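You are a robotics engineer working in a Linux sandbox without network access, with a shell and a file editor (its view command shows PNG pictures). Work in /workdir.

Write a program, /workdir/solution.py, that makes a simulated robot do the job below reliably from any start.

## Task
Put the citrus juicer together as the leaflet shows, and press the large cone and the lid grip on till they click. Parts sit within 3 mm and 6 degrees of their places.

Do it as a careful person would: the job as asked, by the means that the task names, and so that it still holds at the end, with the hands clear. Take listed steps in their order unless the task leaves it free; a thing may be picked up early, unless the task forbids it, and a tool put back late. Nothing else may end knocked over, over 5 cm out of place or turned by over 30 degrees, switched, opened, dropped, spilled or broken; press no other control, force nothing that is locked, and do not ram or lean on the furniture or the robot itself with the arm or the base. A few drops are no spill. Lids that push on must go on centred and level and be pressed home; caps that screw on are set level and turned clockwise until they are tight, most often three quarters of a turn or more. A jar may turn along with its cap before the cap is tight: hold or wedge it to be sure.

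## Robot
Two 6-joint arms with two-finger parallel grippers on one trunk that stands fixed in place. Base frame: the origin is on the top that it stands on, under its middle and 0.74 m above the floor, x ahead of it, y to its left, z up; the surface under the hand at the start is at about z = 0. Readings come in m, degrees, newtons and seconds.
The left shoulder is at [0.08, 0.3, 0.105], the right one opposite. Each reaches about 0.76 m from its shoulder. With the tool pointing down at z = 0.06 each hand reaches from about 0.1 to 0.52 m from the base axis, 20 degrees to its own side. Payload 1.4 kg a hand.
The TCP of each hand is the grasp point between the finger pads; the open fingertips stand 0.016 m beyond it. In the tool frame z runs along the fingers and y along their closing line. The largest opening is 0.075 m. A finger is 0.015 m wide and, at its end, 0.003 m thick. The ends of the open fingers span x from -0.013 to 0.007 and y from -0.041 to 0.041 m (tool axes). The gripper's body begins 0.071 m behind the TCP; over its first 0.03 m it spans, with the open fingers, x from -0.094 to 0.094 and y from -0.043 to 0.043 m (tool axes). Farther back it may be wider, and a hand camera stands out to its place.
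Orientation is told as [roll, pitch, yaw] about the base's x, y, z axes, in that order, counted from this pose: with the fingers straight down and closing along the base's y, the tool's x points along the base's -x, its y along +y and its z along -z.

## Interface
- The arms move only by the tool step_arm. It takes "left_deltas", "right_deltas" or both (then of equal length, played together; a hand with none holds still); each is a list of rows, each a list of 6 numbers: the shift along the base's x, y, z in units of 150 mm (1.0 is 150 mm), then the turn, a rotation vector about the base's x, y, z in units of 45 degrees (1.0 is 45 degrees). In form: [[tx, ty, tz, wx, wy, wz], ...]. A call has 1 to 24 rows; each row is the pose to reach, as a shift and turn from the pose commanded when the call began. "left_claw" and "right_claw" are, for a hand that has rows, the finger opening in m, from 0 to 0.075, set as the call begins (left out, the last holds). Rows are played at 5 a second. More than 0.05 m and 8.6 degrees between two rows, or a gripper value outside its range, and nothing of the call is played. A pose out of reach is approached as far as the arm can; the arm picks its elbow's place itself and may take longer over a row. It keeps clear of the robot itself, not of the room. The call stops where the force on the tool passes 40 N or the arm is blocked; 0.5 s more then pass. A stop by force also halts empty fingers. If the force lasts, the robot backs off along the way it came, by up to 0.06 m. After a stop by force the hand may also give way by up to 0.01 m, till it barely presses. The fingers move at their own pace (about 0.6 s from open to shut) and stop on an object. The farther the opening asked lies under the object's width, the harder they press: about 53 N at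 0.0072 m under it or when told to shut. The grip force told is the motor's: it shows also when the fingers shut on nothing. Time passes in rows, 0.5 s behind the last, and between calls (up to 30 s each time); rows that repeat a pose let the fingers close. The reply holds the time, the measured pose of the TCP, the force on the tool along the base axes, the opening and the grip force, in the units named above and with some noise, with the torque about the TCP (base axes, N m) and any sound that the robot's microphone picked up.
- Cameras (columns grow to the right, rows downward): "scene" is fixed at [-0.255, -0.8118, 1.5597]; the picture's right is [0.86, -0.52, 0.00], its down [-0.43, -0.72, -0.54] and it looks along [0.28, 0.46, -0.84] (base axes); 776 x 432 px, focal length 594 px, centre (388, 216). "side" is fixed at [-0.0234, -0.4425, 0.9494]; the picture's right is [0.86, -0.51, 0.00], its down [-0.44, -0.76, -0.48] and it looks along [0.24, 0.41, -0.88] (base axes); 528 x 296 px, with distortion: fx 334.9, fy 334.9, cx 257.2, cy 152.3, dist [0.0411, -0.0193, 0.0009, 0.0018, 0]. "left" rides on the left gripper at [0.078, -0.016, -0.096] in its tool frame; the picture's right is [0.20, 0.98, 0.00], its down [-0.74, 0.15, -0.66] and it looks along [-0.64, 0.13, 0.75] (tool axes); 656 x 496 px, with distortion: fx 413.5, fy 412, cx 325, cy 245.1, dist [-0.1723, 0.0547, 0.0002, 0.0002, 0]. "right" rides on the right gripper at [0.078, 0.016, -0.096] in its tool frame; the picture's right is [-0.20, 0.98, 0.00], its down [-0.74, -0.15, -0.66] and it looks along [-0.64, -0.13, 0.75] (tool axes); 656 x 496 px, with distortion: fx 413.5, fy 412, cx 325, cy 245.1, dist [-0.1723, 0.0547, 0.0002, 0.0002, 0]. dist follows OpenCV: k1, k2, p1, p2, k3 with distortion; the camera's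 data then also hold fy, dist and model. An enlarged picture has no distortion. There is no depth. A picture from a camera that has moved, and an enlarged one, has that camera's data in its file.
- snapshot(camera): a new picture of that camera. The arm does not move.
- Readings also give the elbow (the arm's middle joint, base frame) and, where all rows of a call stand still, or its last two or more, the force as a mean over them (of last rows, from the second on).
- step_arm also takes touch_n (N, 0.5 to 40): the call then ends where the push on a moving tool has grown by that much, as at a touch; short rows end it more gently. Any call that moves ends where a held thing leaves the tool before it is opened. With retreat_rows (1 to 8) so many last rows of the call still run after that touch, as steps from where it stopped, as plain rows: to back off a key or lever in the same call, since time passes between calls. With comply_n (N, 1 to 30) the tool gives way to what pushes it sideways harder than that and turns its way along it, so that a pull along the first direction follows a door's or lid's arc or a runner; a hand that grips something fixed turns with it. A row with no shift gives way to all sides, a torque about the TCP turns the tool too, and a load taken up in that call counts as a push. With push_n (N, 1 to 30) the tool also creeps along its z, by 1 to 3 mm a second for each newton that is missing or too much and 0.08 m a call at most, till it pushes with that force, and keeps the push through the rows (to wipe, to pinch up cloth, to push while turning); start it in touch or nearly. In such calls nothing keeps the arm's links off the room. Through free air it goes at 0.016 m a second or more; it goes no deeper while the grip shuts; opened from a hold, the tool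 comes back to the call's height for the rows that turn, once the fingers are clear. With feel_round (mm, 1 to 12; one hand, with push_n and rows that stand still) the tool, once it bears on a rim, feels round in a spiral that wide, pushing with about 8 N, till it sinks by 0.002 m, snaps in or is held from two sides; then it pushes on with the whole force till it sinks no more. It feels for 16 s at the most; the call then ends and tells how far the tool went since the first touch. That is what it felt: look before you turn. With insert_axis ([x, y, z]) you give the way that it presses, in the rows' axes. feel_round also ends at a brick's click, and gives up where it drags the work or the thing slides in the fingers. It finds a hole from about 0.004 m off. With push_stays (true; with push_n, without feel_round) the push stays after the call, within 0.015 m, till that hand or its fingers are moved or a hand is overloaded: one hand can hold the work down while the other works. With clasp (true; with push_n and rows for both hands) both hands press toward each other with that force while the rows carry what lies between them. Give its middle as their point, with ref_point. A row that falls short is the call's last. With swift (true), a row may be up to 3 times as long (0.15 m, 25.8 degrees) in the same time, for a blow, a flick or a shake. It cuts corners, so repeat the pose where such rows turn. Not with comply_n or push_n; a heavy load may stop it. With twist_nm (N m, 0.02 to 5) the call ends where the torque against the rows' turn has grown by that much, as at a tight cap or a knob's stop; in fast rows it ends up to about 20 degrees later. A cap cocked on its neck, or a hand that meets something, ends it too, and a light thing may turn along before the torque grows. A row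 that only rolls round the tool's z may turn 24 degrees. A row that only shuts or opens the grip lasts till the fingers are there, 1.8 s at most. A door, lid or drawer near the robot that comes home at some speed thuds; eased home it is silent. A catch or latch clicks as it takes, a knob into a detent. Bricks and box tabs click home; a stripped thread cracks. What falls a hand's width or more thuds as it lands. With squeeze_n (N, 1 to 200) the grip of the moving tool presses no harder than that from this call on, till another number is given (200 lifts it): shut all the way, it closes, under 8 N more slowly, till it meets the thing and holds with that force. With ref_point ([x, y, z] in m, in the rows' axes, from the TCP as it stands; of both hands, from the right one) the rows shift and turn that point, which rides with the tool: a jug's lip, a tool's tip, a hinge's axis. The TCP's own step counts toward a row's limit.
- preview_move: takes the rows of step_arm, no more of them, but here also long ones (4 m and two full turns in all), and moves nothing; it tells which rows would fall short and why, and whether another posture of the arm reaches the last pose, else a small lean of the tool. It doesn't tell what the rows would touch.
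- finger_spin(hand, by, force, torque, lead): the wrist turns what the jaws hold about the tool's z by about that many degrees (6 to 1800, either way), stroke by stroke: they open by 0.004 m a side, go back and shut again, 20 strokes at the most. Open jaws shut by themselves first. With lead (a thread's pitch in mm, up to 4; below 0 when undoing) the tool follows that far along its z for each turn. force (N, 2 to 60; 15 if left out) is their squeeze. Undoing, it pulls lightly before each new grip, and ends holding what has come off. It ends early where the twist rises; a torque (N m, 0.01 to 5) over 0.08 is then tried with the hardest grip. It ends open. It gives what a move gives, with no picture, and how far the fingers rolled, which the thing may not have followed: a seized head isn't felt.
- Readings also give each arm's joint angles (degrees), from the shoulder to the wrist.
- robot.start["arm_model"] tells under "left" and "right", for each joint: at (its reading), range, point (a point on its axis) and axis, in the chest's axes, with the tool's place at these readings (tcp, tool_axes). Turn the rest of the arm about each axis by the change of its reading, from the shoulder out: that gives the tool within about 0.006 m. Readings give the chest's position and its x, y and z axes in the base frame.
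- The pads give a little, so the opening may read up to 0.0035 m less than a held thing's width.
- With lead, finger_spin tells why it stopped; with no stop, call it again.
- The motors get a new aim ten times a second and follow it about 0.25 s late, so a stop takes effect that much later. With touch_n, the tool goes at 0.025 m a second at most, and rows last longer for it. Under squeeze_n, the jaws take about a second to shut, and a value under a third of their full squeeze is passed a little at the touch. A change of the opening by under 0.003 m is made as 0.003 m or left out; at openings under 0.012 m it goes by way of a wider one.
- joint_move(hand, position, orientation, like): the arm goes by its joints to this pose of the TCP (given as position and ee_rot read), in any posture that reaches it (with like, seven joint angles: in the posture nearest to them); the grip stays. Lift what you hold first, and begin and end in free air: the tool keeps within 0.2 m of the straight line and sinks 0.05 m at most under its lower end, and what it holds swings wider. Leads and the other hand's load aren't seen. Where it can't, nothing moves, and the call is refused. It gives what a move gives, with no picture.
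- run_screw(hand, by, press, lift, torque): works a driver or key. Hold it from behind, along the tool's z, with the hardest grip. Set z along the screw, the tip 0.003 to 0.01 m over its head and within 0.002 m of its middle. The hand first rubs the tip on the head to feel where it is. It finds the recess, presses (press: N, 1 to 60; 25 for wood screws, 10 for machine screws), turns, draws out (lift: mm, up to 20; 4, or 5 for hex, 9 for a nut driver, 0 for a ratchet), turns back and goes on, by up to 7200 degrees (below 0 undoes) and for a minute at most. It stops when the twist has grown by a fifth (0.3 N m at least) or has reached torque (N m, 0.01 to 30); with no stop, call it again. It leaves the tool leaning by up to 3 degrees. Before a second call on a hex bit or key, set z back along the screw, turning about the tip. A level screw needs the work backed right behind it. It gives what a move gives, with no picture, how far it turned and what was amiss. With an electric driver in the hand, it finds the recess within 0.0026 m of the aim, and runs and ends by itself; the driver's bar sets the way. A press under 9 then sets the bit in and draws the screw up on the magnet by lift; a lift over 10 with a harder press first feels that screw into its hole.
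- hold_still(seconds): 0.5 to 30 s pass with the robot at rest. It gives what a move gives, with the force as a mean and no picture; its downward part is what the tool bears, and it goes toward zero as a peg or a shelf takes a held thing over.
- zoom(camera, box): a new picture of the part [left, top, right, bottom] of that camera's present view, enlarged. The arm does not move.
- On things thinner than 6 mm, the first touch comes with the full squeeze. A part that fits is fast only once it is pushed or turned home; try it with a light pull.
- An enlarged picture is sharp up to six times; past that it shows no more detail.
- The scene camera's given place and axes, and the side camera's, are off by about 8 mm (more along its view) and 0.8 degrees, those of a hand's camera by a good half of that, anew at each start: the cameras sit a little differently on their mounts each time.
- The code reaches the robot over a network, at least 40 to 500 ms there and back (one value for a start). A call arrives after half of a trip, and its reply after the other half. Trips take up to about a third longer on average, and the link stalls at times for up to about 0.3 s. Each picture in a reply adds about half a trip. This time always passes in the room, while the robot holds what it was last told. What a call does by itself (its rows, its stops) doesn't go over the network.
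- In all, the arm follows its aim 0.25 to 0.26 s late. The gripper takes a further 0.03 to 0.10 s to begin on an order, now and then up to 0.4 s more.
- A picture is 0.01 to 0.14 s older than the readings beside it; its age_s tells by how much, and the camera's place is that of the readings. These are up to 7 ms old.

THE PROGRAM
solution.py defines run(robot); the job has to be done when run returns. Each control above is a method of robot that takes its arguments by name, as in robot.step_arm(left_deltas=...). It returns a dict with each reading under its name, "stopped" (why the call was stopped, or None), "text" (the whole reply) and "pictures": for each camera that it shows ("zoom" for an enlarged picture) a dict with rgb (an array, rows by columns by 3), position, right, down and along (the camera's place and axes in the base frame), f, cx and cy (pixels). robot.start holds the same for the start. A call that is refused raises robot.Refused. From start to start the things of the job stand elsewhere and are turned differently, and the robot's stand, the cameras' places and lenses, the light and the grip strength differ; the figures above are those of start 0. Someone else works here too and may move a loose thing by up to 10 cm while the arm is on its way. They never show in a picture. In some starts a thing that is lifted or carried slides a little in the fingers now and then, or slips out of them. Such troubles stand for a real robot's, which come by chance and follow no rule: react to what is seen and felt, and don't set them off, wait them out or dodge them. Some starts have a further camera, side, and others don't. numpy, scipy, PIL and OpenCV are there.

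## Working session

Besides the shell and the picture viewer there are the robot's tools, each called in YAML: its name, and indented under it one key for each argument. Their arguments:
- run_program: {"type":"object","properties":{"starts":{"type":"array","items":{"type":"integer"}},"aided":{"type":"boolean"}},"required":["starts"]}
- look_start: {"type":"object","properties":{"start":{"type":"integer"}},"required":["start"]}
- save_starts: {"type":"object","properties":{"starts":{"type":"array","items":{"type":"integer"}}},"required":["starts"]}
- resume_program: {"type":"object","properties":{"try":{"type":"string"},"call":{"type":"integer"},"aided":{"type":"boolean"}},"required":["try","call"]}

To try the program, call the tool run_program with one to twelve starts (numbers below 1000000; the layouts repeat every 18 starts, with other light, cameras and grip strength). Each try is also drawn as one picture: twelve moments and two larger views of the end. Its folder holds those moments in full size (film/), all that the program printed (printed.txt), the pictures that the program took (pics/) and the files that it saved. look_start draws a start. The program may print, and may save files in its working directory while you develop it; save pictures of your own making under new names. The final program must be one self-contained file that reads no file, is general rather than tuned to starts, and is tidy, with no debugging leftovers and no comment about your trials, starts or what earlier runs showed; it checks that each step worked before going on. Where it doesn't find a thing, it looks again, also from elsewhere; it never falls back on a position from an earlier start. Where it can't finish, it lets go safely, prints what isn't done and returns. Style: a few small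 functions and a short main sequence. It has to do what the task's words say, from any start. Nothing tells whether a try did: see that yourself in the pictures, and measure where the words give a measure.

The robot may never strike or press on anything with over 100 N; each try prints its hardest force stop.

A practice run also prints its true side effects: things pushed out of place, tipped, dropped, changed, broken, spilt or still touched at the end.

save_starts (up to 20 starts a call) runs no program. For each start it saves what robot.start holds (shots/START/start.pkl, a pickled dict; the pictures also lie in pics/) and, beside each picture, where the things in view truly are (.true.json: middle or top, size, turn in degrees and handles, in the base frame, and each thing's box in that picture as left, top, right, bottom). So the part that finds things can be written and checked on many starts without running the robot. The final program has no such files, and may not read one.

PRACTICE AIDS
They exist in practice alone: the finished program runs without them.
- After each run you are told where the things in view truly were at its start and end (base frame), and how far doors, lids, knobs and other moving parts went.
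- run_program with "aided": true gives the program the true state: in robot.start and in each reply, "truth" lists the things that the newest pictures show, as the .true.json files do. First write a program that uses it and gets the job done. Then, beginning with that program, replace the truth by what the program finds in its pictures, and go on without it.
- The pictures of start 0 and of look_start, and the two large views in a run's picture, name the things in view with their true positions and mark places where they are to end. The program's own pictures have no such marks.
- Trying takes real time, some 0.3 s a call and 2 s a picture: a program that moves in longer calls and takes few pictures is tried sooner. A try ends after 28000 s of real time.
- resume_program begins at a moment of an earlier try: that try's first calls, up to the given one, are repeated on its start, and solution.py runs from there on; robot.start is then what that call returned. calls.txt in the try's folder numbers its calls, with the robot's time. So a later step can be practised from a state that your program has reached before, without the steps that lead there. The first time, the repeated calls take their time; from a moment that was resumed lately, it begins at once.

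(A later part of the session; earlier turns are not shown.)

```bash
cd /workdir && cat src/f_*.py
```

```text
# ---------------------------------------------------------------- the cell, and planning in it

BOARD = .008
AMPLE = np.array([.04, .025, .02, .02, .015])
PERCHES = np.radians([(0, -15, 80, 80, 90, 0), (0, 2, 72, 62, 90, 0)])


class Cell:
    """The robot and the parts."""

    def __init__(self, robot):
        self.robot, self.belief = robot, Belief()
        self.arms, self.scene = [Arm(self, 'left'), Arm(self, 'right')], Eye(self, 'scene')
        self.base = Part(self.belief, 'base', BASE)
        self.steps = [Part(self.belief, design.name, design.shape, design) for design in STEPS]
        self.shaft, self.jug = self.steps[:2]
        self.socket = Part(self.belief, 'socket', SOCKET, carrier=self.base, local=raised(np.eye(4), .0553))
        self.handle = Part(self.belief, 'handle', HANDLE, carrier=self.jug)
        self.holder = Part(self.belief, 'holder', RACKED_SHAFT)
        self.parts = [self.base, *self.steps, self.socket, self.handle, self.holder]
        self.stack, self.spots, self.front, self.whim = [self.base], [], .48, 0.

    def call(self, control, **arguments):
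        try:
            reply = getattr(self.robot, control)(**arguments)
        except self.robot.Refused as refusal:
            raise Setback(str(refusal)) from None
        for arm in self.arms:
            if control != 'zoom':
                arm.read(reply)
            if arm.load and any(sound in reply.get('heard', '') for sound in ('snap', 'click')):
                arm.load.clicked = bool(on_juicer(self, arm.load.place()))
        return reply

    def lose(self, part):
        """A part has left the fingers. Over the juicer it has most likely fallen to its seat."""
        if on_juicer(self, part.place()):
            part.hand_to(self.base)
            part.put(on_axis(self, part))
            part.unsettle(.007, 8 * DEG)
        else:
            part.forget()

    def other(self, arm):
        return self.arms[arm is self.arms[0]]

    def guide(self, part, height):
        """The part on which another is centred when its foot is this high over the base's."""
        name = part.design.host if height > part.design.entry - .012 else part.design.bed
        return next(p for p in self.parts if p.name == name)

    def blockers(self, eye, part, own=True):
        """The arms and parts that may hide a part from a camera."""
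        if part and part.shape is OPEN_FINGERS:
            return []
        arms = [solid for arm in self.arms for solid in arm.body()[:3 * own if arm.eye is eye else None]]
        return arms + [(p.shape, p.place()) for p in [self.base, *self.steps, self.holder]
                       if p.known and p is not part and (part is self.shaft or not p.shape.clear)
                       and not (part is self.socket and p is self.base)]


class Room:
    """The free room for an arm. Parts that it works on may come closer; so may a load's foot."""

    def __init__(self, arm, close=(), absent=(), alone=False):
        cell, self.arm = arm.cell, arm
        known = [p for p in cell.parts if p.known]
        carried = [p for p in known if arm in (p.carrier, getattr(p.carrier, 'carrier', None))]
        self.load = [(p.shape.hull, inv(arm.place()) @ p.place()) for p in carried if p not in absent]
        clouds = [(apply(p.place(), p.shape.skin), .01 * (p in close)) for p in known
                  if p not in carried and p not in absent]
        post = np.mean([a.shoulder for a in cell.arms], 0) * [0, 1, 0] - .03 * X
        clouds.append((apply(pose(shift=post), POST.skin), -.02))
        if not alone:
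            other = cell.other(arm)
            clouds += [(apply(at, solid.skin), -.015) for solid, at in other.body()]
        self.points = np.vstack([points for points, _ in clouds])
        self.spare = np.concatenate([np.full(len(points), spare) for points, spare in clouds])
        self.front = max([p.middle()[0] + p.shape.radius for p in known if p not in carried] + [cell.front])

    def behind_front(self, points):
        """How far points stay back from where the leaflet may stand."""
        return (self.front + .03 + .35 * points[:, 2] - points[:, 0]).min()

    def gaps(self, joints, opening, floor=BOARD):
        """How far the arm and its load stay from the parts, the rest of the robot, the arm itself,
        the table and the front. floor: how low the fingers may come."""
        tool, pivots = self.arm.skeleton(joints)
        near, apart = norm(self.points - apply(tool, -.08 * Z), axis=1) < .26, np.ones(len(self.points))
        own = np.vstack([np.linspace(pivots[0] * [1, 1, 0], pivots[0] + .05 * Z, 6), np.linspace(*pivots[1:3], 10)])
        gaps = [(1, 1, self.behind_front(pivots) - .045)]
        for i, (solid, at) in enumerate(self.arm.solids(opening) + self.load):
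            corners, back = apply(tool @ at, solid.corners), inv(tool @ at)
            apart[near] = np.minimum(apart[near], solid.gaps(apply(back, self.points[near])))
            gaps.append(((solid.gaps(apply(back, own)) - np.repeat([.046, .038], [6, 10])).min(),
                         corners[:, 2].min() - (floor if i < 2 else max(floor, BOARD)), self.behind_front(corners)))
        for a, b in zip(pivots[1:], pivots[2:]):
            along = np.clip((self.points - a) @ (b - a) / norm(b - a) ** 2, 0, 1)
            apart = np.minimum(apart, norm(self.points - a - along[:, None] * (b - a), axis=1) - .042)
        return np.r_[[(apart + self.spare)[group].min(initial=1) for group in (self.spare >= 0, self.spare < 0)],
                     np.min(gaps, 0)]


def sweep(arm, start, end):
    """A gentle path in the joints from one posture to another."""
    poses = arm.chain.forward(np.linspace(start, end, 11))[0]
    steps = change(poses[:-1], poses[1:])
    count = int(16 * max(norm(steps[:, :3], axis=1).max() / .04, norm(steps[:, 3:], axis=1).max() / (6 * DEG))) + 3
    return start + np.outer(eased(count), end - start)


def ways(arm, start, goal):
    """Paths between two postures: the direct one, then ones by more and more raised postures."""
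    corners = [[start, goal], [np.r_[start[0], goal[1:]], goal], [start, np.r_[goal[0], start[1:]]]]
    routes = [[arm.nodded(joints, angle) for joints in route] for angle in (0, .15, .4) for route in corners]
    for headings in ([(start[0] + goal[0]) / 2], [start[0]], [goal[0]], [start[0], goal[0]]):
        routes += [[np.r_[heading, perch[1:]] for heading in headings] for perch in PERCHES]
    for route in routes:
        stops = [start, *route, goal]
        yield np.vstack([sweep(arm, a, b) for a, b in zip(stops, stops[1:]) if (a != b).any()] + [goal])


def travel(arm, goal, opening=None):
    """Go to a posture by the first way that leaves ample room, or else by the one that leaves most.
    The farther the tool is from both ends, the more room it should have. The fingers open only at the end."""
    room, ends, width = Room(arm), np.array([arm.joints, goal]), min(arm.opening, opening or WIDEST)
    at_ends = np.array([room.gaps(joints, width) for joints in ends])
    least, best, best_cost = np.minimum(at_ends.min(0), .007) - .002 - .01 * arm.cell.whim, None, np.inf
    for path in ways(arm, *ends):
        tools = arm.chain.forward(np.vstack([ends, path]))[0][:, :3, 3]
        ample = np.minimum((at_ends + .4 * norm(tools[2:, None] - tools[:2], axis=2)[..., None]).min(1), AMPLE)
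        lack = ((ample - [room.gaps(joints, width) for joints in path]) / (ample - least)).clip(0)
        cost = (lack ** 4).sum() + .001 * len(path)
        if lack.max() < 1 and cost < best_cost:
            best, best_cost = path, cost
        if lack.max() < .25:
            break
    if best is None:
        raise Setback('no way is free')
    arm.play(best, opening if width == opening else None)
    if opening and opening > width + .003:
        arm.grip(opening)


def park(arm):
    goal = arm.turned(PERCHES[0], 20 * DEG)
    if norm(arm.joints - goal) > .15:
        travel(arm, goal, None if arm.load else WIDEST)


def viewpoint(arm, points, part=None, slope=45 * DEG, distance=.28, aside=0., clear=.03, alone=False):
    """The posture from which the camera best shows these points, near the wished slope, distance
    and bearing of its look, and how far it falls short of that."""
    target, room, eye = points.mean(0), Room(arm, alone=alone), arm.eye
    sight = unit(eye.local[:3, 2] - .33 * eye.local[:3, 1])
    turn, tilt, length = grid(np.arange(-60, 61, 15) * DEG, np.arange(-20, 66, 10) * DEG,
                              distance * np.array([.65, .8, 1, 1.2, 1.45, 1.75]))
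    tools = pointing(arm.bearing(target) + turn, tilt)
    tools[:, :3, 3] = target - (tools[:, :3, :3] @ (eye.local[:3, 3] + np.outer(length, sight))[..., None])[..., 0]
    joints, leeway = arm.solve(tools)
    cost = abs(np.arcsin(-tools[:, 2, :3] @ sight) - slope) + abs(np.log(length / distance)) + .5 * abs(turn - aside)
    cost += arm.cell.whim * RANDOM.random(len(cost))
    blockers, best, best_cost = arm.cell.blockers(eye, part, own=False), None, np.inf
    floor = .05 if all(p.known for p in arm.cell.steps) else .1
    for i in np.argsort(cost):
        if cost[i] < best_cost and leeway[i] > 5 * DEG and room.gaps(joints[i], WIDEST, floor).min() > clear:
            view = View(tools[i] @ eye.local, .87 * eye.lens['f'], eye.size / 2, eye.size)
            view.blockers = [(solid, tools[i] @ at) for solid, at in arm.solids(WIDEST)[:3]] + blockers
            total = cost[i] + 2 * (1 - view.shows(points).mean())
            if total < best_cost:
                best, best_cost = joints[i], total
    return best_cost, best


def view_from(arm, points, part=None, **wishes):
    """Go where the camera shows these points. Tells whether there is such a place."""
    joints = viewpoint(arm, points, part, **wishes)[1]
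    if joints is not None:
        travel(arm, joints, WIDEST)
    return joints is not None


def inspect(cell, points, part=None, **wishes):
    """Bring the hand camera that can see these points best to them, and return that camera."""
    arm = min(cell.arms, key=lambda arm: viewpoint(arm, points, part, alone=True, **wishes)[0])
    park(cell.other(arm))
    view_from(arm, points, part, **wishes)
    return arm.eye


# ---------------------------------------------------------------- choosing grasps

LEANS = np.arange(-180, 180, 5) * DEG


def span(part):
    """How wide the fingers open to take a part."""
    return min(part.design.pinch[2] + part.design.gape, WIDEST)


def grasps(part):
    """Tool poses in a part's frame, one for each side and lean."""
    radius, height, _ = part.design.pinch
    side, lean = grid([1, -1] if radius else [0], LEANS)
    pads = pose(Z * 30 * DEG * part.shape.keyed, np.outer(side * radius, Y) + height * Z)
    return pads @ pointing(0, lean) @ pose(shift=-PAD * Z)


def lowest(part, at):
    return apply(at, part.shape.skin)[:, 2].min()


def on_juicer(cell, at):
    return norm((at - cell.base.place())[:2, 3]) < .08


def rise(cell, part, at):
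    """How far above this pose the part, or the fingers round it, are clear of what is there."""
    own = apply(at, part.shape.skin)[:, 2].max() - apply(at, part.design.pinch[1] * Z)[2] + .025
    if not on_juicer(cell, at):
        return own
    return max(own, max(apply(p.place(), p.shape.skin)[:, 2].max() for p in cell.stack) + .015 - lowest(part, at))


def ratings(arm, part, at, holds):
    """For each of the holds: how well the arm has the part at this pose and above it (0: not at all,
    1: easily), and the tool's pose at the best spin about the part's axis."""
    cell, there = arm.cell, not arm.load and np.allclose(at, part.place())
    room = Room(arm, [part] + cell.stack * bool(on_juicer(cell, at)), [] if there else [part], alone=True)
    spins = pose(np.outer(np.arange(0, 360, 60 if part.shape.keyed else 15) * DEG, Z))
    tools = at @ spins @ holds[:, None]
    rating, floor = np.zeros(tools.shape[:2]), lowest(part, at) - .01
    enough = np.r_[.012 if there or on_juicer(cell, at) else .025, [.012] * 4]
    tried = tuple(np.nonzero((tools[..., 2, 2] < -.15) & (abs(tools[..., 2, 1]) < .45)))
    if len(tried[0]):
        joints, leeway = arm.solve(raised(tools[tried][:, None], np.array([0, rise(cell, part, at)])))
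        ease = np.minimum(leeway.min(1) / (15 * DEG), 1) - .06 * norm(joints[:, 0, 4:] - [np.pi / 2, 0], axis=1) \
            - .1 * joints[:, 0, 1].clip(0) ** 2 - .35 * np.arccos(-tools[tried][:, 2, 2]) ** 2
        ease *= 1 - cell.whim * RANDOM.random(len(ease))
        for k in np.argsort(-ease):
            hold, spin = tried[0][k], tried[1][k]
            if ease[k] > max(rating[hold].max(), .1):
                free = min((room.gaps(q, span(part), floor) / enough).min() for q in joints[k])
                rating[hold, spin] = ease[k] * np.clip(free, 0, 1)
    return rating.max(1), tools[np.arange(len(tools)), rating.argmax(1)]


def on_axis(cell, part, height=None):
    """The centred pose at which a part's foot is this high over the base's, by default at its seat."""
    height = height or part.design.seat
    guide, base = cell.guide(part, height).place(), cell.base.place()
    at = guide @ pose(shift=Z * (height - (inv(base) @ guide)[2, 3]))
    return changed(at, np.r_[0, 0, 0, turn_between(at[:3, 2], base[:3, 2])])


def stations(arm, part, tilts):
    """Poses in which an arm may lay a part down, at the handiest of the places that have been cleared."""
    taken = np.vstack([p.sample() for p in arm.cell.parts if p.known and part not in (p, p.carrier)])
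    free = [spot for spot in arm.cell.spots if norm((taken - spot)[:, :2], axis=1).min() > part.shape.size + .01]
    return [pose(shift=spot + BOARD * Z) @ rest for rest in rests(part.shape, tilts, 30)
            for spot in sorted(free, key=lambda spot: abs(norm((spot - arm.shoulder)[:2]) - .33))[:1]]


def plan(cell, part):
    """The arm and its tool's pose to take a part, and where to bring it: onto the juicer (None) if one
    grasp serves at both ends, or else to the pose on the table from which it gets there most easily.
    Onto its side a part may be let drop from a tilt of 15 degrees."""
    holds, at = grasps(part), part.place()
    takes, tools = map(np.array, zip(*[ratings(arm, part, at, holds) for arm in cell.arms]))
    ends, rated = [None], [[ratings(arm, part, on_axis(cell, part), holds)[0] for arm in cell.arms]]
    if np.minimum(takes, rated[0]).max() < .3:
        ends += [end for arm in cell.arms for end in stations(arm, part, [0, *part.shape.tilts()])]
        rated += [[ratings(arm, part, end, holds)[0] for arm in cell.arms] for end in ends[1:]]
    rated = np.array(rated)
    lying = np.array([end is not None and abs(end[2, 2]) < .9 for end in ends])[:, None, None]
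    puts = np.maximum(rated, .8 * lying * np.maximum(np.roll(rated, 3, -1), np.roll(rated, -3, -1)))
    links, worth = np.minimum(rated[:, None], puts).max((2, 3)), np.eye(len(ends))[0]
    for _ in range(3):
        worth[1:] = .6 * np.minimum(links[1:], worth).max(1)
    rating = np.minimum(np.minimum(takes, puts), worth[:, None, None]) * (1 + .2 * takes * puts)
    end, side, hold = np.unravel_index(rating.argmax(), rating.shape)
    if rating.max() < .03:
        raise Setback(f'there is no way to take the {part.name}')
    return cell.arms[side], tools[side, hold], ends[end]
```

```bash
cd /workdir && cat src/g_*.py
```

```text
# ---------------------------------------------------------------- finding the parts

TILE = np.column_stack(grid(np.arange(-.05, .05, .003), np.arange(-.05, .05, .003), [0]))
TABLE = np.column_stack(grid(np.arange(.1, .61, .1), np.arange(-.6, .71, .1), [BOARD / 2]))
PATCH = np.column_stack(grid(np.linspace(-.11, .11, 5), np.linspace(-.11, .11, 5), [BOARD]))
FAR = .6  # the leaflet's drawings look like parts that lie farther ahead than this
LOOKOUT = np.radians([0, -20, 100, 84, 90, 0])


def rests(shape, tilts, step):
    """The poses in which a shape lies at these tilts, toward bearings so many degrees apart."""
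    return [shape.resting(tilt, bearing) for tilt in tilts
            for bearing in np.arange(0, 360 if .1 < tilt < 3 else 1, step) * DEG]


def sightings(view, shape, fallen):
    """The poses on the table at which a shape best matches a view."""
    probes = shape.middle(np.eye(4)) + .6 * shape.radius * np.array([X, Y, -X, -Y, 0 * X])
    found, poses = [], rests(shape, [0, 15 * DEG, *shape.tilts()] if fallen else [0], 20)
    for centre in TABLE[view.frames(TABLE + probes[-1], .05)]:
        places = centre + TILE
        places = places[view.tinted(shape, view.project(places[:, None] + probes)).mean(1) > .4]
        if len(places) and view.shows(shape.sample(pose(shift=places.mean(0)))).mean() > .4:
            for rest in poses:
                scores = view.matches(shape, pose(shift=places.mean(0)) @ rest, places - places.mean(0))
                found += [(scores[i], pose(shift=places[i]) @ rest) for i in peaks(scores, places, .012, 2)]
    return [at for _, at in sorted(found, key=lambda sighting: -sighting[0])[:8 if fallen else 4]]


def rivals(cell, part, at):
    """The parts that are thought to be where this part would be."""
    return [p for p in [cell.base, *cell.steps, cell.holder] if p.known and p is not part and p.carrier is None
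            and norm(p.middle() - part.shape.middle(at)) < .6 * (p.shape.radius + part.shape.radius)]


def has_boss(view, at):
    """Whether the picture shows the base's dark boss on its light top."""
    boss, top = (view.sample(view.project(apply(at, Shape.ring(r, z, 12, 0)[None, :, :3])))
                 for r, z in ((.009, .075), (.04, .0553)))
    return np.median(boss) < .6 * np.median(top)


def detect(eye, views, part, fallen, hints=()):
    """Seek a part on the table, and take the best fit that has its colour and no better explanation."""
    cell, shape, fits = eye.cell, part.shape, []
    for view in views:
        eye.aim(view, part)
        for guess in [*hints, *sightings(view, shape, fallen or bool(shape.tint))]:
            found = fit(view, shape, guess, view.along(shape, guess, .006, .025))
            overlap, upright = view.overlap(shape, found.at), 1 + .1 * np.digitize(found.at[2, 2], (.9, .99))
            expected = any(norm(shape.middle(found.at) - shape.middle(hint)) < .01 for hint in hints[:1])
            least = shape.sure + (-.04 if shape.tint and overlap > .7 else 0 if expected else .08)
            if (found.score > least and overlap > .4 and view.shows(shape.sample(found.at)).mean() > .6
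                    and (fallen or expected or shape.middle(found.at)[0] < FAR)
                    and all(p.trust < found.score for p in rivals(cell, part, found.at))
                    and (shape is not BASE or has_boss(view, found.at))):
                fits.append(((found.score * overlap) ** 3 * found.edges * upright, found))
    if fits:
        found = max(fits, key=lambda rated: rated[0])[1]
        for rival in rivals(cell, part, found.at):
            rival.forget()
        part.local, part.trust = found.at, found.score
        part.unsettle(.1, .3, keep=0)
        eye.absorb(part, found)
        part.lies_at(*(0, .0005, .2 * DEG) if part is cell.base else (BOARD / 2, .004))


def scan(eye, wanted=(), fallen=False):
    """Look over the table. Measure the parts that are known, and seek the wanted ones that are not."""
    cell = eye.cell
    strips = [np.column_stack(grid([.1, .58], [y - .2, y + .2], [0, .05])) for y in (-.38, -.1, .18, .46)]
    views = [eye.picture(points) for points in ([None] if eye.carrier else strips)]
    for view, part in itertools.product(views, [cell.base, *cell.steps, cell.holder]):
        if eye.carrier and part.known and part.carrier is None and part.shape is not HOLDER:
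            eye.aim(view, part)
            if view.shows(part.sample()).mean() > .8:
                eye.measure(view, part)
    for part in sorted(wanted, key=lambda p: -p.shape.sure):
        if not part.known:
            detect(eye, views, part, fallen)


def lookouts(cell, wanted):
    """The cameras one after another, each brought to a place from which it looks over the table."""
    yield from (arm.eye for arm in cell.arms)
    for part in wanted:
        if not part.known and part.last_seen is not None:
            with contextlib.suppress(Setback):
                yield inspect(cell, PATCH + part.last_seen[:3, 3] * [1, 1, 0], slope=65 * DEG, distance=.35)
    for arm in cell.arms:
        park(arm)
    yield cell.scene
    for heading, arm in itertools.product((-55, -20, 30, 0), cell.arms[::-1]):
        with contextlib.suppress(Setback):
            park(cell.other(arm))
            travel(arm, arm.turned(LOOKOUT, heading * DEG))
        yield from (arm.eye, cell.scene)


def seek(cell, wanted):
    """Look for parts from one place after another till they are found."""
    for fallen in (False, True):
        eyes = lookouts(cell, wanted)
        while not all(part.known for part in wanted) and (eye := next(eyes, None)):
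            scan(eye, wanted, fallen)
    for part in wanted:
        if not part.known:
            raise Setback(f'the {part.name} is nowhere to be seen')


def examine(cell, part):
    """Look closely at a part on the table, and find out anew how it lies and how it is turned."""
    eye = inspect(cell, part.sample(), part, distance=.2 + 1.5 * part.shape.size)
    if part is cell.shaft:
        eye.find_turn(part, 60 * DEG)
        return
    view = eye.picture(eye.surround(part, .015))
    eye.aim(view, part)
    hints = [part.place(), *likely_shifts(view, part.shape, part.place(), .03, np.array([X, Y]))]
    part.forget()
    detect(eye, [view], part, part.last_seen[2, 2] < .9, hints)
    if not part.known:
        scan(eye, [part])
        raise Setback(f'the {part.name} is not where it was')
    if part is cell.jug:
        cell.handle.local = np.eye(4)
        eye.find_turn(cell.handle, 360 * DEG)


def marker(cell):
    """The part of the juicer that shows best where it stands."""
    return max(cell.stack, key=lambda part: part.shape.radius * (not part.shape.clear))


def has_moved(arm):
    """Measure where the juicer stands, if need be from a better place. Tells whether it has been moved."""
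    cell, eye, post, before = arm.cell, arm.eye, arm.joints, arm.cell.base.middle()
    marks = [part for part in cell.stack[::-1] if part.shape.radius >= BASE.radius and part is not cell.jug]
    if not any(eye.look(mark, reach=.02) for mark in marks[:2]):
        view_from(arm, np.vstack([mark.sample() for mark in marks]), cell.base, slope=30 * DEG, distance=.35)
        if not any(eye.finds(mark) for mark in marks[::-1]):
            raise Setback('the juicer is not where it was')
    if norm(cell.base.middle() - before) < .02:
        if norm(arm.joints - post) > .05:
            travel(arm, post)
        return False
    if cell.jug in cell.stack:
        eye.find_turn(cell.handle, 360 * DEG)
    elif cell.shaft not in cell.stack:
        eye.find_turn(cell.socket, 60 * DEG)
    return True


def wake(cell):
    """Raise the hands, and learn from the fingers in the pictures how the cameras sit."""
    for arm in cell.arms:
        arm.glide(pose(shift=arm.place()[:3, 3] * [1, 1, 0] + .2 * Z) @ pointing(0, 22 * DEG), .02)
        arm.eye.look(arm.fingers)
    for arm in cell.arms:
        park(arm)
        arm.eye.look(arm.fingers)


def survey(cell):
    """Find the parts, and learn by looks at the base from several places how the arms are off."""
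    wanted = [cell.base, cell.holder, *cell.steps[1:]]
    scan(cell.scene, wanted)
    seek(cell, [cell.base])
    for arm in cell.arms[::-1]:
        park(cell.other(arm))
        for aside in (-30 * DEG, 30 * DEG):
            view_from(arm, cell.base.sample(), cell.base, slope=45 * DEG + aside / 3, aside=aside)
            if not arm.eye.finds(cell.base):
                cell.base.forget()
                raise Setback('the base is not where it was')
            scan(arm.eye, wanted)
        arm.eye.find_turn(cell.socket, 60 * DEG)
    cell.base.trust = 1.
    with contextlib.suppress(Setback):
        seek(cell, wanted)
    seek(cell, [cell.holder, cell.jug])
    cell.shaft.local, cell.holder.shape = cell.holder.place(), HOLDER
    cell.shaft.unsettle(.005, 3 * DEG)
    examine(cell, cell.jug)
```

```bash
cd /workdir && cat src/h_*.py
```

```text
# ---------------------------------------------------------------- taking and laying down

def follow(arm, part):
    """Look at a part on the way to it, and make sure that it is still there."""
    before = part.middle()
    if not arm.eye.look(part, reach=.03):
        part.forget()
        raise Setback(f'the {part.name} is not where it was')
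    if norm(part.middle() - before) > .02:
        raise Setback(f'the {part.name} has been moved')


def pick(arm, part, tool):
    """Take a part with the tool at this pose, and lift it."""
    cell, high = arm.cell, rise(arm.cell, part, part.place())
    tips = min(apply(tool @ at, finger.corners)[:, 2].min() for finger, at in arm.solids(span(part))[:2])
    grasp = inv(part.place()) @ raised(tool, max(lowest(part, part.place()) + .001 - tips, 0))
    park(cell.other(arm))
    travel(arm, arm.solve(raised(tool, high))[0], span(part))
    follow(arm, part)
    arm.settle(raised(part.place() @ grasp, high - .012), .003)
    follow(arm, part)
    arm.glide(raised(part.place() @ grasp, .005))
    arm.eye.look(part)
    if arm.settle(part.place() @ grasp, .001) > .005:
        arm.glide(raised(arm.place(), high), free=False)
        raise Setback(f'something keeps the fingers from the {part.name}')
    arm.grip(0)
    if abs(arm.opening + .001 - part.design.pinch[2]) > .004:
        raise Setback(f'the fingers missed the {part.name}')
    if lowest(part, part.place()) < .02:
        cell.spots.append(part.middle() * [1, 1, 0])
        cell.front = max(cell.front, part.middle()[0] + part.shape.radius)
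    part.hand_to(arm)
    arm.load = part
    part.unsettle(.002, 2 * DEG)
    arm.glide(raised(arm.place(), high))
    arm.eye.look(part, reach=.01)


def holding(arm, at, turn=0., keyed=False):
    """The tool pose that has the load's foot and axis as in this pose. About that axis the load is turned
    from how it is now: by an angle, or till its hexagon is keyed to the pose's."""
    now = arm.load.place()
    now = changed(now, np.r_[(at - now)[:3, 3], turn_between(now[:3, 2], at[:3, 2])])
    if keyed:
        turn = (change(now, at)[3:] @ at[:3, 2] + 30 * DEG) % (60 * DEG) - 30 * DEG
    return now @ pose(Z * turn) @ inv(arm.load.local)


def carry(arm, at, least=0.):
    """Bring the load over a pose. Tells whether the arm, as it holds it, can put it there."""
    (rating,), (tool,) = ratings(arm, arm.load, at, inv(arm.load.local)[None])
    if rating > least:
        travel(arm, arm.solve(raised(tool, rise(arm.cell, arm.load, at)))[0])
    return rating > least


def release(arm, carrier):
    """Let go of the load, and draw the hand up."""
    part = arm.load
    arm.relax()
    part.hand_to(carrier)
    arm.load = None
    arm.grip(span(part))
    part.unsettle(.002, 2 * DEG)
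    arm.glide(raised(arm.place(), rise(arm.cell, part, part.place())))


def lay_down(arm, wished=None):
    """Put the load on the table: near the wished pose, or without one upright if that can be done."""
    part = arm.load
    if wished is None:
        places = stations(arm, part, [0, 20 * DEG, *part.shape.tilts(), 45 * DEG, 135 * DEG])
    else:
        hinge = unit(np.cross(Z, wished[:3, 2]))
        places = [changed(changed(wished, np.r_[0, 0, 0, hinge * tip * DEG]), np.r_[0, 0, 0, Z * turn * DEG])
                  for turn, tip in itertools.product((0, 8, -8, 16, -16), (0, 15, -15))]
    for least, at in itertools.product((.15, 0), places):
        at = raised(at, BOARD - lowest(part, at))
        if carry(arm, at, least):
            arm.eye.look(part, reach=.01)
            arm.settle(holding(arm, raised(at, .006)), .003)
            arm.glide(holding(arm, raised(at, -.003)), .003, free=False)
            return release(arm, None)
    raise Setback(f'there is no place to put the {part.name} down')


# ---------------------------------------------------------------- putting a part on

def level(cell, part):
    """How high a part's foot is over the base's."""
    return (inv(cell.base.place()) @ part.place())[2, 3]


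def misfit(cell, part):
    """How far a part's rim is above its place, or half of how far it is off its axis."""
    at = inv(on_axis(cell, part)) @ part.place()
    return max(norm(at[:2, 3]) / 2, at[2, 3] + part.shape.radius * angle_between(at[:3, 2], Z))


def watch(cell, part):
    """Measure a part and its guide with both cameras. Tells whether one of them shows the part."""
    guides = dict.fromkeys([cell.stack[-1], cell.guide(part, level(cell, part))])
    return any([arm.eye.look(*guides, part, reach=.005) for arm in cell.arms])


def seated(cell, part):
    """Whether a part that stands free on the juicer is home."""
    shown = watch(cell, part)
    return part.clicked if part.design.click else shown and misfit(cell, part) < .005


def line_up(arm, height, lead):
    """Hold the load a little above a height, where a nod of the shoulder brings it to its axis, shifted by lead."""
    for gap, within in ((.006, .001), (.005, .0005)):
        arm.load.unsettle(.001, DEG)
        watch(arm.cell, arm.load)
        goal = pose(shift=lead) @ holding(arm, on_axis(arm.cell, arm.load, height), keyed=arm.load.shape.keyed)
        _, axes, points = arm.posture(arm.joints)
        nod = axes[1] * gap / np.cross(axes[1], goal[:3, 3] - points[1])[2]
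        arm.settle(changed(goal, np.r_[0, 0, 0, nod], points[1]), within, arm.load.local[:3, 3])


def sink(arm, lead, turn):
    """Lower the load along its axis as far as it goes easily, turning it first. Tells whether it is well in."""
    cell, part, before, drift = arm.cell, arm.load, np.inf, np.zeros(3)
    while part.design.seat + .001 < level(cell, part) < before - .004:
        before = level(cell, part)
        at = pose(shift=lead) @ on_axis(cell, part, max(before - .014, part.design.seat - .003))
        goal = pose(shift=-drift) @ holding(arm, at, turn)
        joints, leeway = arm.solve(goal, near=True)
        if turn and (leeway < 2 * DEG or Room(arm, cell.stack, [part]).gaps(joints, arm.opening).min() < .005):
            return False
        arm.glide(goal, .004, free=False)
        turn, drift = 0., .7 * drift + .4 * (part.place() - at)[:3, 3] * [1, 1, 0]
    return level(cell, part) < part.design.seat + .01


def lower(arm, height, lead):
    """Lower the load through a height. A hexagon that does not go in is turned to and fro till it does."""
    part = arm.load
    arm.nudge(part.place()[:3, 3], Z * (height - .005 - level(arm.cell, part)), *NOD)
    for turn in [0] + part.design.hexagon * ([10] * 4 + [-10] * 8):
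        if sink(arm, lead, turn * DEG):
            break


def press(arm):
    """Press the load down, harder and harder, till it clicks."""
    part, tool = arm.load, arm.place()
    for force in range(10, 49, 4):
        with contextlib.suppress(Setback):
            arm.bear_down(raised(tool, arm.place()[2, 3] - tool[2, 3]), force)
        if not arm.load:
            raise Setback(f'the {part.name} slipped out')
        if part.clicked:
            break
    arm.relax()


def centre(arm):
    """Bring the load, within its play, onto the base's axis. Pressing may have dragged the parts below it."""
    cell, part = arm.cell, arm.load
    marks = list(dict.fromkeys([marker(cell), part]))
    if part.clicked:
        marks[0].unsettle(.001, .1 * DEG)
    for gain in (1, 1.5, 2, 2):
        for viewer in cell.arms:
            viewer.eye.look(*marks)
        foot = part.place()[:3, 3]
        shift = apply(cell.base.place(), Z * level(cell, part)) - foot
        if not .0008 < norm(shift) < .006:
            break
        arm.nudge(foot, unit(shift) * min(gain * norm(shift), .004), *FLEX)
        part.unsettle(.0005, .3 * DEG)


def hover(arm):
    """Hold the load over the juicer, with the other arm's camera on both, and see that its host is in order."""
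    cell, part, watcher = arm.cell, arm.load, arm.cell.other(arm)
    host = cell.guide(part, part.design.entry)
    for _ in range(3):
        if not carry(arm, on_axis(cell, part)):
            raise Setback(f'the {part.name} has turned in the fingers')
        view_from(watcher, np.vstack([part.sample(), host.sample()]), part, slope=25 * DEG, distance=.3)
        if not has_moved(watcher):
            break
    if host in cell.stack:
        host.unsettle(.002, 2 * DEG)
    part.unsettle(.004, 5 * DEG)
    watch(cell, part)
    if host is cell.stack[-1] and misfit(cell, host) > .007:
        cell.stack.pop()
        raise Setback(f'the {host.name} has left its seat')


def insert(arm):
    """Put the load onto the juicer. Where it meets an edge, the soft wrist lets it slide the way that
    the fingers lean, so it is aimed a little short of the middle."""
    cell, part, design = arm.cell, arm.load, arm.load.design
    hover(arm)
    height = design.entry
    for short in (.001, .003, .001, .004):
        lead = -short * arm.place()[:3, 2] * [1, 1, 0]
        line_up(arm, height, lead)
        lower(arm, height, lead)
        part.unsettle(.001, DEG)
        watch(cell, part)
        if design.click and not part.clicked and level(cell, part) < design.seat + .008:
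            press(arm)
        if part.clicked if design.click else misfit(cell, part) < .004:
            centre(arm)
            break
        height = np.clip(level(cell, part), design.seat + .007, design.entry)
    else:
        if level(cell, part) > design.seat + .01:
            arm.glide(raised(arm.place(), rise(cell, part, part.place())), free=False)
            raise Setback(f'the {part.name} does not go on')
    release(arm, cell.base)
    if not seated(cell, part):
        raise Setback(f'the {part.name} does not sit right')
    cell.stack.append(part)


# ---------------------------------------------------------------- the job

TRIES = 10


def advance(cell):
    """Bring the next part to its place, or to a pose on the table from which it gets there."""
    part = cell.steps[len(cell.stack) - 1]
    if part.carrier is cell.base:
        inspect(cell, part.sample(), part, slope=30 * DEG)
        if seated(cell, part):
            return cell.stack.append(part)
    seek(cell, [part])
    if part.carrier is None:
        examine(cell, part)
    arm, tool, station = plan(cell, part)
    pick(arm, part, tool)
    return insert(arm) if station is None else lay_down(arm, station)


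def recover(cell):
    """Free the hands after a setback."""
    for arm in cell.arms:
        with contextlib.suppress(Setback):
            if arm.load and arm.load.clicked:
                release(arm, cell.base)
            elif arm.load:
                lay_down(arm)
            elif arm.squeezes:
                arm.grip(arm.opening + .02)
                arm.glide(raised(arm.place(), .03), free=False)


def review(cell):
    """See that the parts that were clicked on are still in their places."""
    for part in cell.steps:
        eyes = (inspect(cell, part.sample(), part, slope=slope * DEG) for slope in (25, 45))
        if part.clicked and not any(eye.look(part, reach=.015) for eye in eyes):
            cell.stack.remove(part)
            raise Setback(f'the {part.name} has left its place')


def persist(cell, step, done):
    """Repeat a step till it is done. After each setback there is more whim in its choices."""
    cell.whim = 0.
    for _ in range(TRIES):
        try:
            step(cell)
        except Setback as setback:
            print(f'{setback}; trying again')
            cell.whim = min(cell.whim + .1, .4)
            recover(cell)
        if done():
            return
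    raise Setback('giving up')


def run(robot):
    cell = Cell(robot)
    with contextlib.suppress(Setback):
        wake(cell)
    try:
        persist(cell, survey, lambda: cell.shaft.known and cell.handle.known)
        for part in cell.steps:
            persist(cell, advance, lambda: part in cell.stack)
        review(cell)
    except Setback as setback:
        print(f'{setback}. Not in place:', ', '.join(part.name for part in cell.steps if part not in cell.stack))
        recover(cell)
    for arm in cell.arms:
        with contextlib.suppress(Setback):
            park(arm)
```

```bash
cd /workdir && cat devfoot.py; cat sm.py; cat at.sh; ls runs/030_start180 | head -20; grep -n "reach\|trying\|giving" runs/030_start180/out.txt | cut -c1-420 | head -40
```

```text
# ======== development only
import pickle, time, traceback
TRIES = 7
LOG = []; TRUTH = {}; OUT = []
TNAME = {'base': 'juicer motor base', 'shaft': 'drive shaft', 'jug': 'juice jug', 'collar': 'green collar', 'strainer': 'white strainer', 'pulp disc': 'pulp disc', 'small cone': 'small cone', 'large cone': 'large cone', 'lid': 'juicer lid', 'lid grip': 'lid grip'}
def say(*a): OUT.append(' '.join(str(x) for x in a))
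def mm(v): return np.round(np.asarray(v) * 1e3, 1)
def dg(v): return np.round(np.asarray(v) / DEG, 1)
def truepose(t):
    at = pose(Z * t['yaw'] * DEG, t['centre'])
    return at @ pose(shift=[-.019 * ('jug' in t['name']), 0, -t['size'][2] / 2])
def wrap(owner, name, after=None, before=None):
    get = globals().get if owner is None else lambda n: getattr(owner, n)
    old = get(name)
    if old is None: return
    def new(*a, **k):
        if before: before(*a, **k)
        r = old(*a, **k)
        if after: after(r, *a, **k)
        return r
    if owner is None: globals()[name] = new
    else: setattr(owner, name, new)
NCALL = [0]; NOW = [0]; PIC = [None, -1]
def _call(r, cell, control, **k):
    NCALL[0] += 1; NOW[0] = r.get('t', NOW[0])
    for t in r.get('truth') or []: TRUTH[t['name']] = dict(t, call=NCALL[0])
    LOG.append(('call', NCALL[0], control, k, {n: v for n, v in r.items() if n != 'pictures'}))
    if control != 'zoom':
        ex = [l for l in r['text'].split('\n') if l and not l.startswith(('t:', 'left_', 'right_', 'chest', 'left joints', 'right joints', 'truth'))]
        side = 'left' if 'left_deltas' in k or k.get('hand') == 'left' else 'right'; arm = cell.arms[side == 'right']
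        rel = ''
        if arm.load and cell.base.known and norm((arm.load.place() - cell.base.place())[:2, 3]) < .03:
            l = inv(cell.base.place()) @ arm.load.place(); rel = f'load {mm(l[:3,3])} {dg(l[:2,2])}'
        say(f"#{NCALL[0]} t{NOW[0]:.0f} {side[0]} n{len(k.get(side+'_deltas',[]))}", mm(arm.place()[:3, 3]), 'F', np.round(r[side + '_wrist_force']).astype(int), 'w', mm(arm.opening), rel, ex or '')
wrap(Cell, 'call', _call)
def _picture(v, eye, *a):
    PIC[1] += 1; v.n = PIC[1]; arm = eye.carrier or eye.cell.arms[0]
    LOG.append(('pic', PIC[1], eye.name, dict(jpg=cv2.imencode('.jpg', v.rgb, [cv2.IMWRITE_JPEG_QUALITY, 92, cv2.IMWRITE_JPEG_SAMPLING_FACTOR, cv2.IMWRITE_JPEG_SAMPLING_FACTOR_444])[1].tobytes(), at=v.at, f=v.f, centre=v.centre, call=NCALL[0], tool=arm.place(), opening=arm.opening, joints=[a.joints for a in eye.cell.arms], truth={n: t for n, t in TRUTH.items() if n in TNAME.values()})))
wrap(Eye, 'picture', _picture)
_fit = fit
class Fit2(Fit): pass
def fit(view, *a):
    f = Fit2(*_fit(view, *a)); f.view = view; f.blockers = view.blockers; return f
_absorb = Eye.absorb
def absorb(self, part, found, **k):
    v = found.view; guess = part.place(); doubt = self.doubt(part)
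    uv = v.edges(part.shape, found.at).uv
    LOG.append(('fit', v.n, part.name, dict(score=found.score, at=found.at, guess=guess, cam=v.at.copy(), uv=uv.astype(np.float32), cov=found.cov, doubt=doubt, carrier=getattr(part.carrier, 'side', getattr(part.carrier, 'name', None)),
        blockers=[(next((n for n, s in SHAPES.items() if s is b), None), at) for b, at in found.blockers])))
    inn = v.at[:3, :3].T @ (part.shape.middle(found.at) - part.middle())
    ok = _absorb(self, part, found, **k); t = TRUTH.get(TNAME.get(part.name.replace('holder', 'shaft'))); b = TRUTH.get('juicer motor base'); err = ''
    if t and t['call'] >= NCALL[0] - 3:
        tm = np.array(t['centre']) - (pose(Z * t['yaw'] * DEG)[:3, 0] * .019 if 'jug' in t['name'] else 0)
        err = f"err {mm(part.middle() - tm)} tilt {dg(angle_between(part.place()[:3,2], Z))}/{t['tilt']}"
        if b and norm((tm - b['centre'])[:2]) < .03: err += f" true {mm(tm - b['centre'] + Z * (.0375 - part.shape.height / 2))} est {mm(apply(inv(self.cell.base.place()), part.middle())[:2])}"
    if t and part.shape.keyed or part.name in ('socket', 'handle'):
        t = t or (b if part.name == 'socket' else TRUTH.get('juice jug'))
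        if t: err += f" yaw {dg(np.arctan2(*part.place()[1::-1, 0]))}/{t['yaw']}"
    say(f"   p{v.n} {self.name[0]} {part.name}: {'ok' if ok else 'NO'} {found.score:.2f} n{len(uv)} inn {mm(inn)} {dg(angle_between(found.at[:3,2], guess[:3,2]))} sd {mm(np.sqrt(np.diag(doubt)[:3].max()))}", err)
    return ok
Eye.absorb = absorb
SHAPES = {n: s for n, s in list(globals().items()) if isinstance(s, (Shape, Solid))} | {'F0': FINGERS[0], 'F1': FINGERS[1]} | {f'H{i}': h for i, h in enumerate(HAND)}
for _n in ('pick', 'insert', 'survey', 'set_down', 'seek', 'examine', 'press', 'release', 'lay_down', 'lower', 'line_up', 'centre'):
    wrap(None, _n, before=lambda *a, _n=_n, **k: say('==', _n, *[getattr(x, 'name', getattr(x, 'side', '')) for x in a]))
_init = Setback.__init__
def _setback(self, *a): say('!! SETBACK', *a); _init(self, *a)
Setback.__init__ = _setback
def _plan(r, cell, part): say('== plan', part.name, r[0].side, 'tilt', dg(np.arccos(-r[1][2, 2])), 'to', r[2] if r[2] is None else (mm(r[2][:3, 3]), np.round(r[2][:3, 2], 2)))
wrap(None, 'misfit', lambda r, cell, part: say('   misfit', part.name, mm(r), mm((inv(on_axis(cell, part)) @ part.place())[:3, 3]), dg((inv(on_axis(cell, part)) @ part.place())[:2, 2])))
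wrap(None, 'plan', _plan)
wrap(None, 'sink', before=lambda arm, lead, turn: turn and say('== twist', dg(turn)))
wrap(None, 'detect', lambda r, eye, views, part, fallen, *a: say('   detect', eye.name, part.name, fallen, part.known and round(part.trust, 2)))
wrap(Belief, 'surprise', lambda r, *a: r > 20 and say('   SURPRISE', round(r)))
wrap(None, 'has_moved', lambda r, *a: r and say('!! MOVED   the juicer has moved'))
_run = run
def run(robot):
    np.set_printoptions(precision=4, suppress=True, linewidth=200)
    for t in robot.start.get('truth') or []: TRUTH[t['name']] = dict(t, call=0)
    LOG.append(('start', {k: v for k, v in robot.start.items() if k != 'pictures'}))
    try: _run(robot)
    except Exception: say(traceback.format_exc())
    finally:
        pickle.dump(LOG, open('log.pkl', 'wb')); open('out.txt', 'w').write('\n'.join(OUT))
        print('calls', NCALL[0], 't', NOW[0], 'cpu', round(time.process_time()))
# sm.py RUN : one block per start: events and the true end state
import sys,glob,re,pickle,numpy as np
SEAT={'drive shaft':(55,108),'juice jug':(55.3,85),'green collar':(102.2,12.8),'white strainer':(119.5,40),'pulp disc':(123.2,16.5),'small cone':(139.4,46.2),'large cone':(143.3,58.4),'juicer lid':(152.5,74),'lid grip':(213.5,21.8)}
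for d in sorted(glob.glob(f'runs/{sys.argv[1]}*')):
    try: T=open(d+'/out.txt').read().split('\n')
    except Exception: print(d,'no log'); continue
    o=[]; last=''
    for l in T:
        if l.startswith('#'): last=l.split()[:2]
        if l.startswith('== plan'): w=l.split(' tilt ')[0].split(); o.append(f"| {' '.join(w[2:-1])} {w[-1][0]}"+('' if 'None' in l else ' REGRASP'))
        elif l.startswith('== lower'): o.append('v')
        elif l.startswith('== twist'): o[-1]+='~'
        elif l.startswith('== press'): o.append('P')
        elif l.startswith('== lay_down'): o.append('lay')
        elif l.startswith('   misfit'): o.append(l.split(' [')[0].split()[-1])
        elif l.startswith('!!') and 'blocked' not in l: o.append(f'\n   !{last[0]} {l[11:100]}\n  ')
        elif l.startswith('Traceback'): o.append('\n'+'\n'.join(T[-5:]))
        if 'heard' in l and l.startswith('#'): o.append('*'+re.search(r'heard: ([\w ,]+)',l)[1]+last[0])
    print(d[5:],*last,' '.join(o))
#!/bin/sh
# at.sh run fromcall tocall [grep-v]
f=$(ls -d runs/$1*)/out.txt
awk -v a=$2 -v b=$3 '/^#/{n=substr($1,2)+0} n>=a&&n<=b' $f | grep -Ev "${4:-^$}" | sed -E "s/stopped in row ([0-9]+) \((left|right) hand\): /STOP\1 /; s/; the commanded pose is now the measured one//g; s/\. /  /g; s/ +/ /g; s/\[ /[/g; s/ \]/]/g; s/ n[0-9]+ inn/ inn/; s/ sd [0-9.]+//" | cut -c1-${W:-140}
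calls.txt
film
film.png
log.pkl
out.txt
pics
printed.txt
solution.py
531:#330 t708 l n11 [ 129.2 -196.9   37. ] F [0 1 2] w 51.0  ["left hand out of reach, approached as far as the arm can: row 7 (row 7: the arm would meet the robot's body; short by 0.004 m and 0.0 degrees)"]
532:!! SETBACK a pose is out of reach
541:#334 t721 l n11 [ 128.2 -178.8   71.2] F [ 0  6 -1] w 51.0  ["left hand out of reach, approached as far as the arm can: row 6 (row 6: the arm would meet the robot's body; short by 0.008 m and 1.0 degrees)"]
542:!! SETBACK a pose is out of reach
561:#348 t758 l n11 [ 129.3 -204.    62.2] F [-1  1  1] w 51.0  ["left hand out of reach, approached as far as the arm can: row 4 (row 4: the arm would meet the robot's body; short by 0.013 m and 1.0 degrees)"]
562:!! SETBACK a pose is out of reach
572:#353 t779 l n17 [ 130.2 -191.9   66.7] F [0 0 1] w 51.0  ["left hand out of reach, approached as far as the arm can: row 17 (row 17: the arm would meet the robot's body; short by 0.01 m and 1.0 degrees)"]
573:!! SETBACK a pose is out of reach
582:#357 t792 l n13 [ 129.5 -185.9   76.1] F [0 0 1] w 51.0  ["left hand out of reach, approached as far as the arm can: row 9 (row 9: the arm would meet the robot's body; short by 0.005 m and 1.0 degrees)"]
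583:!! SETBACK a pose is out of reach
592:#361 t805 l n11 [ 123.7 -186.4   74.9] F [-1  5 -2] w 51.0  ["left hand out of reach, approached as far as the arm can: row 6 (row 6: the arm would meet the robot's body; short by 0.003 m and 0.0 degrees)"]
593:!! SETBACK a pose is out of reach
594:!! SETBACK giving up
```

```bash
cd /workdir && grep -n "reach\|trying\|giving" runs/030_start178/out.txt | cut -c1-500 | head -20;  grep -n "trying\|giving" runs/030_start185/out.txt | cut -c1-300 | head -20
```

```text
481:!! SETBACK a pose is out of reach
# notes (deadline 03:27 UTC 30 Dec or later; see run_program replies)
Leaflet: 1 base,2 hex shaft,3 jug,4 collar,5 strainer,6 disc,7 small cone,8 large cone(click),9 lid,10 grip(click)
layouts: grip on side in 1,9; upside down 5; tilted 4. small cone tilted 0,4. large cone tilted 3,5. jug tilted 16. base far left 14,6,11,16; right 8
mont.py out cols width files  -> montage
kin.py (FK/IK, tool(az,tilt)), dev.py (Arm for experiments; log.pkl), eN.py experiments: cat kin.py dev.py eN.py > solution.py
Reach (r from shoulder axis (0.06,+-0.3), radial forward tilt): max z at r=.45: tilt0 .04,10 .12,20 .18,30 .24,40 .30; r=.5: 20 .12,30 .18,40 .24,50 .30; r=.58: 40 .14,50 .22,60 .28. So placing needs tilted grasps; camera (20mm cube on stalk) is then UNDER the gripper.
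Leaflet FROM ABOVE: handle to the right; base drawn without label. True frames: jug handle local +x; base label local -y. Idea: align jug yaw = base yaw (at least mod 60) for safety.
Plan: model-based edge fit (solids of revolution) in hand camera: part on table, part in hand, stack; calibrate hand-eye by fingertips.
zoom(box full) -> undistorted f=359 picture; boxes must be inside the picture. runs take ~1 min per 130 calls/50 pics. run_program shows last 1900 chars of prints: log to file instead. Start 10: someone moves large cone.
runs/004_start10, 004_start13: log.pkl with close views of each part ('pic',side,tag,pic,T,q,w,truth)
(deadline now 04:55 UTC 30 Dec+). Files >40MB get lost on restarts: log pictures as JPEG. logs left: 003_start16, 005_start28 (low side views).
Design: watcher arm camera + holder camera both fit stack & held part; joint-space friction (deadband) compensation needed.
vis.py: Shape/View/fit (edge fit, works; 0.05 s). u.py helpers (pics(run), mont, dots). shapes0.py initial outlines. t1.py overlay test.
FK(arm_model) == readings within rounding. Joint deadband (cmd-q after move, deg): j1 .35, j2 .9, j3 .9, j4 .7, j5 .85, j6 .65; creeps with time. Read camera pose off by 4-6 deg.
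```

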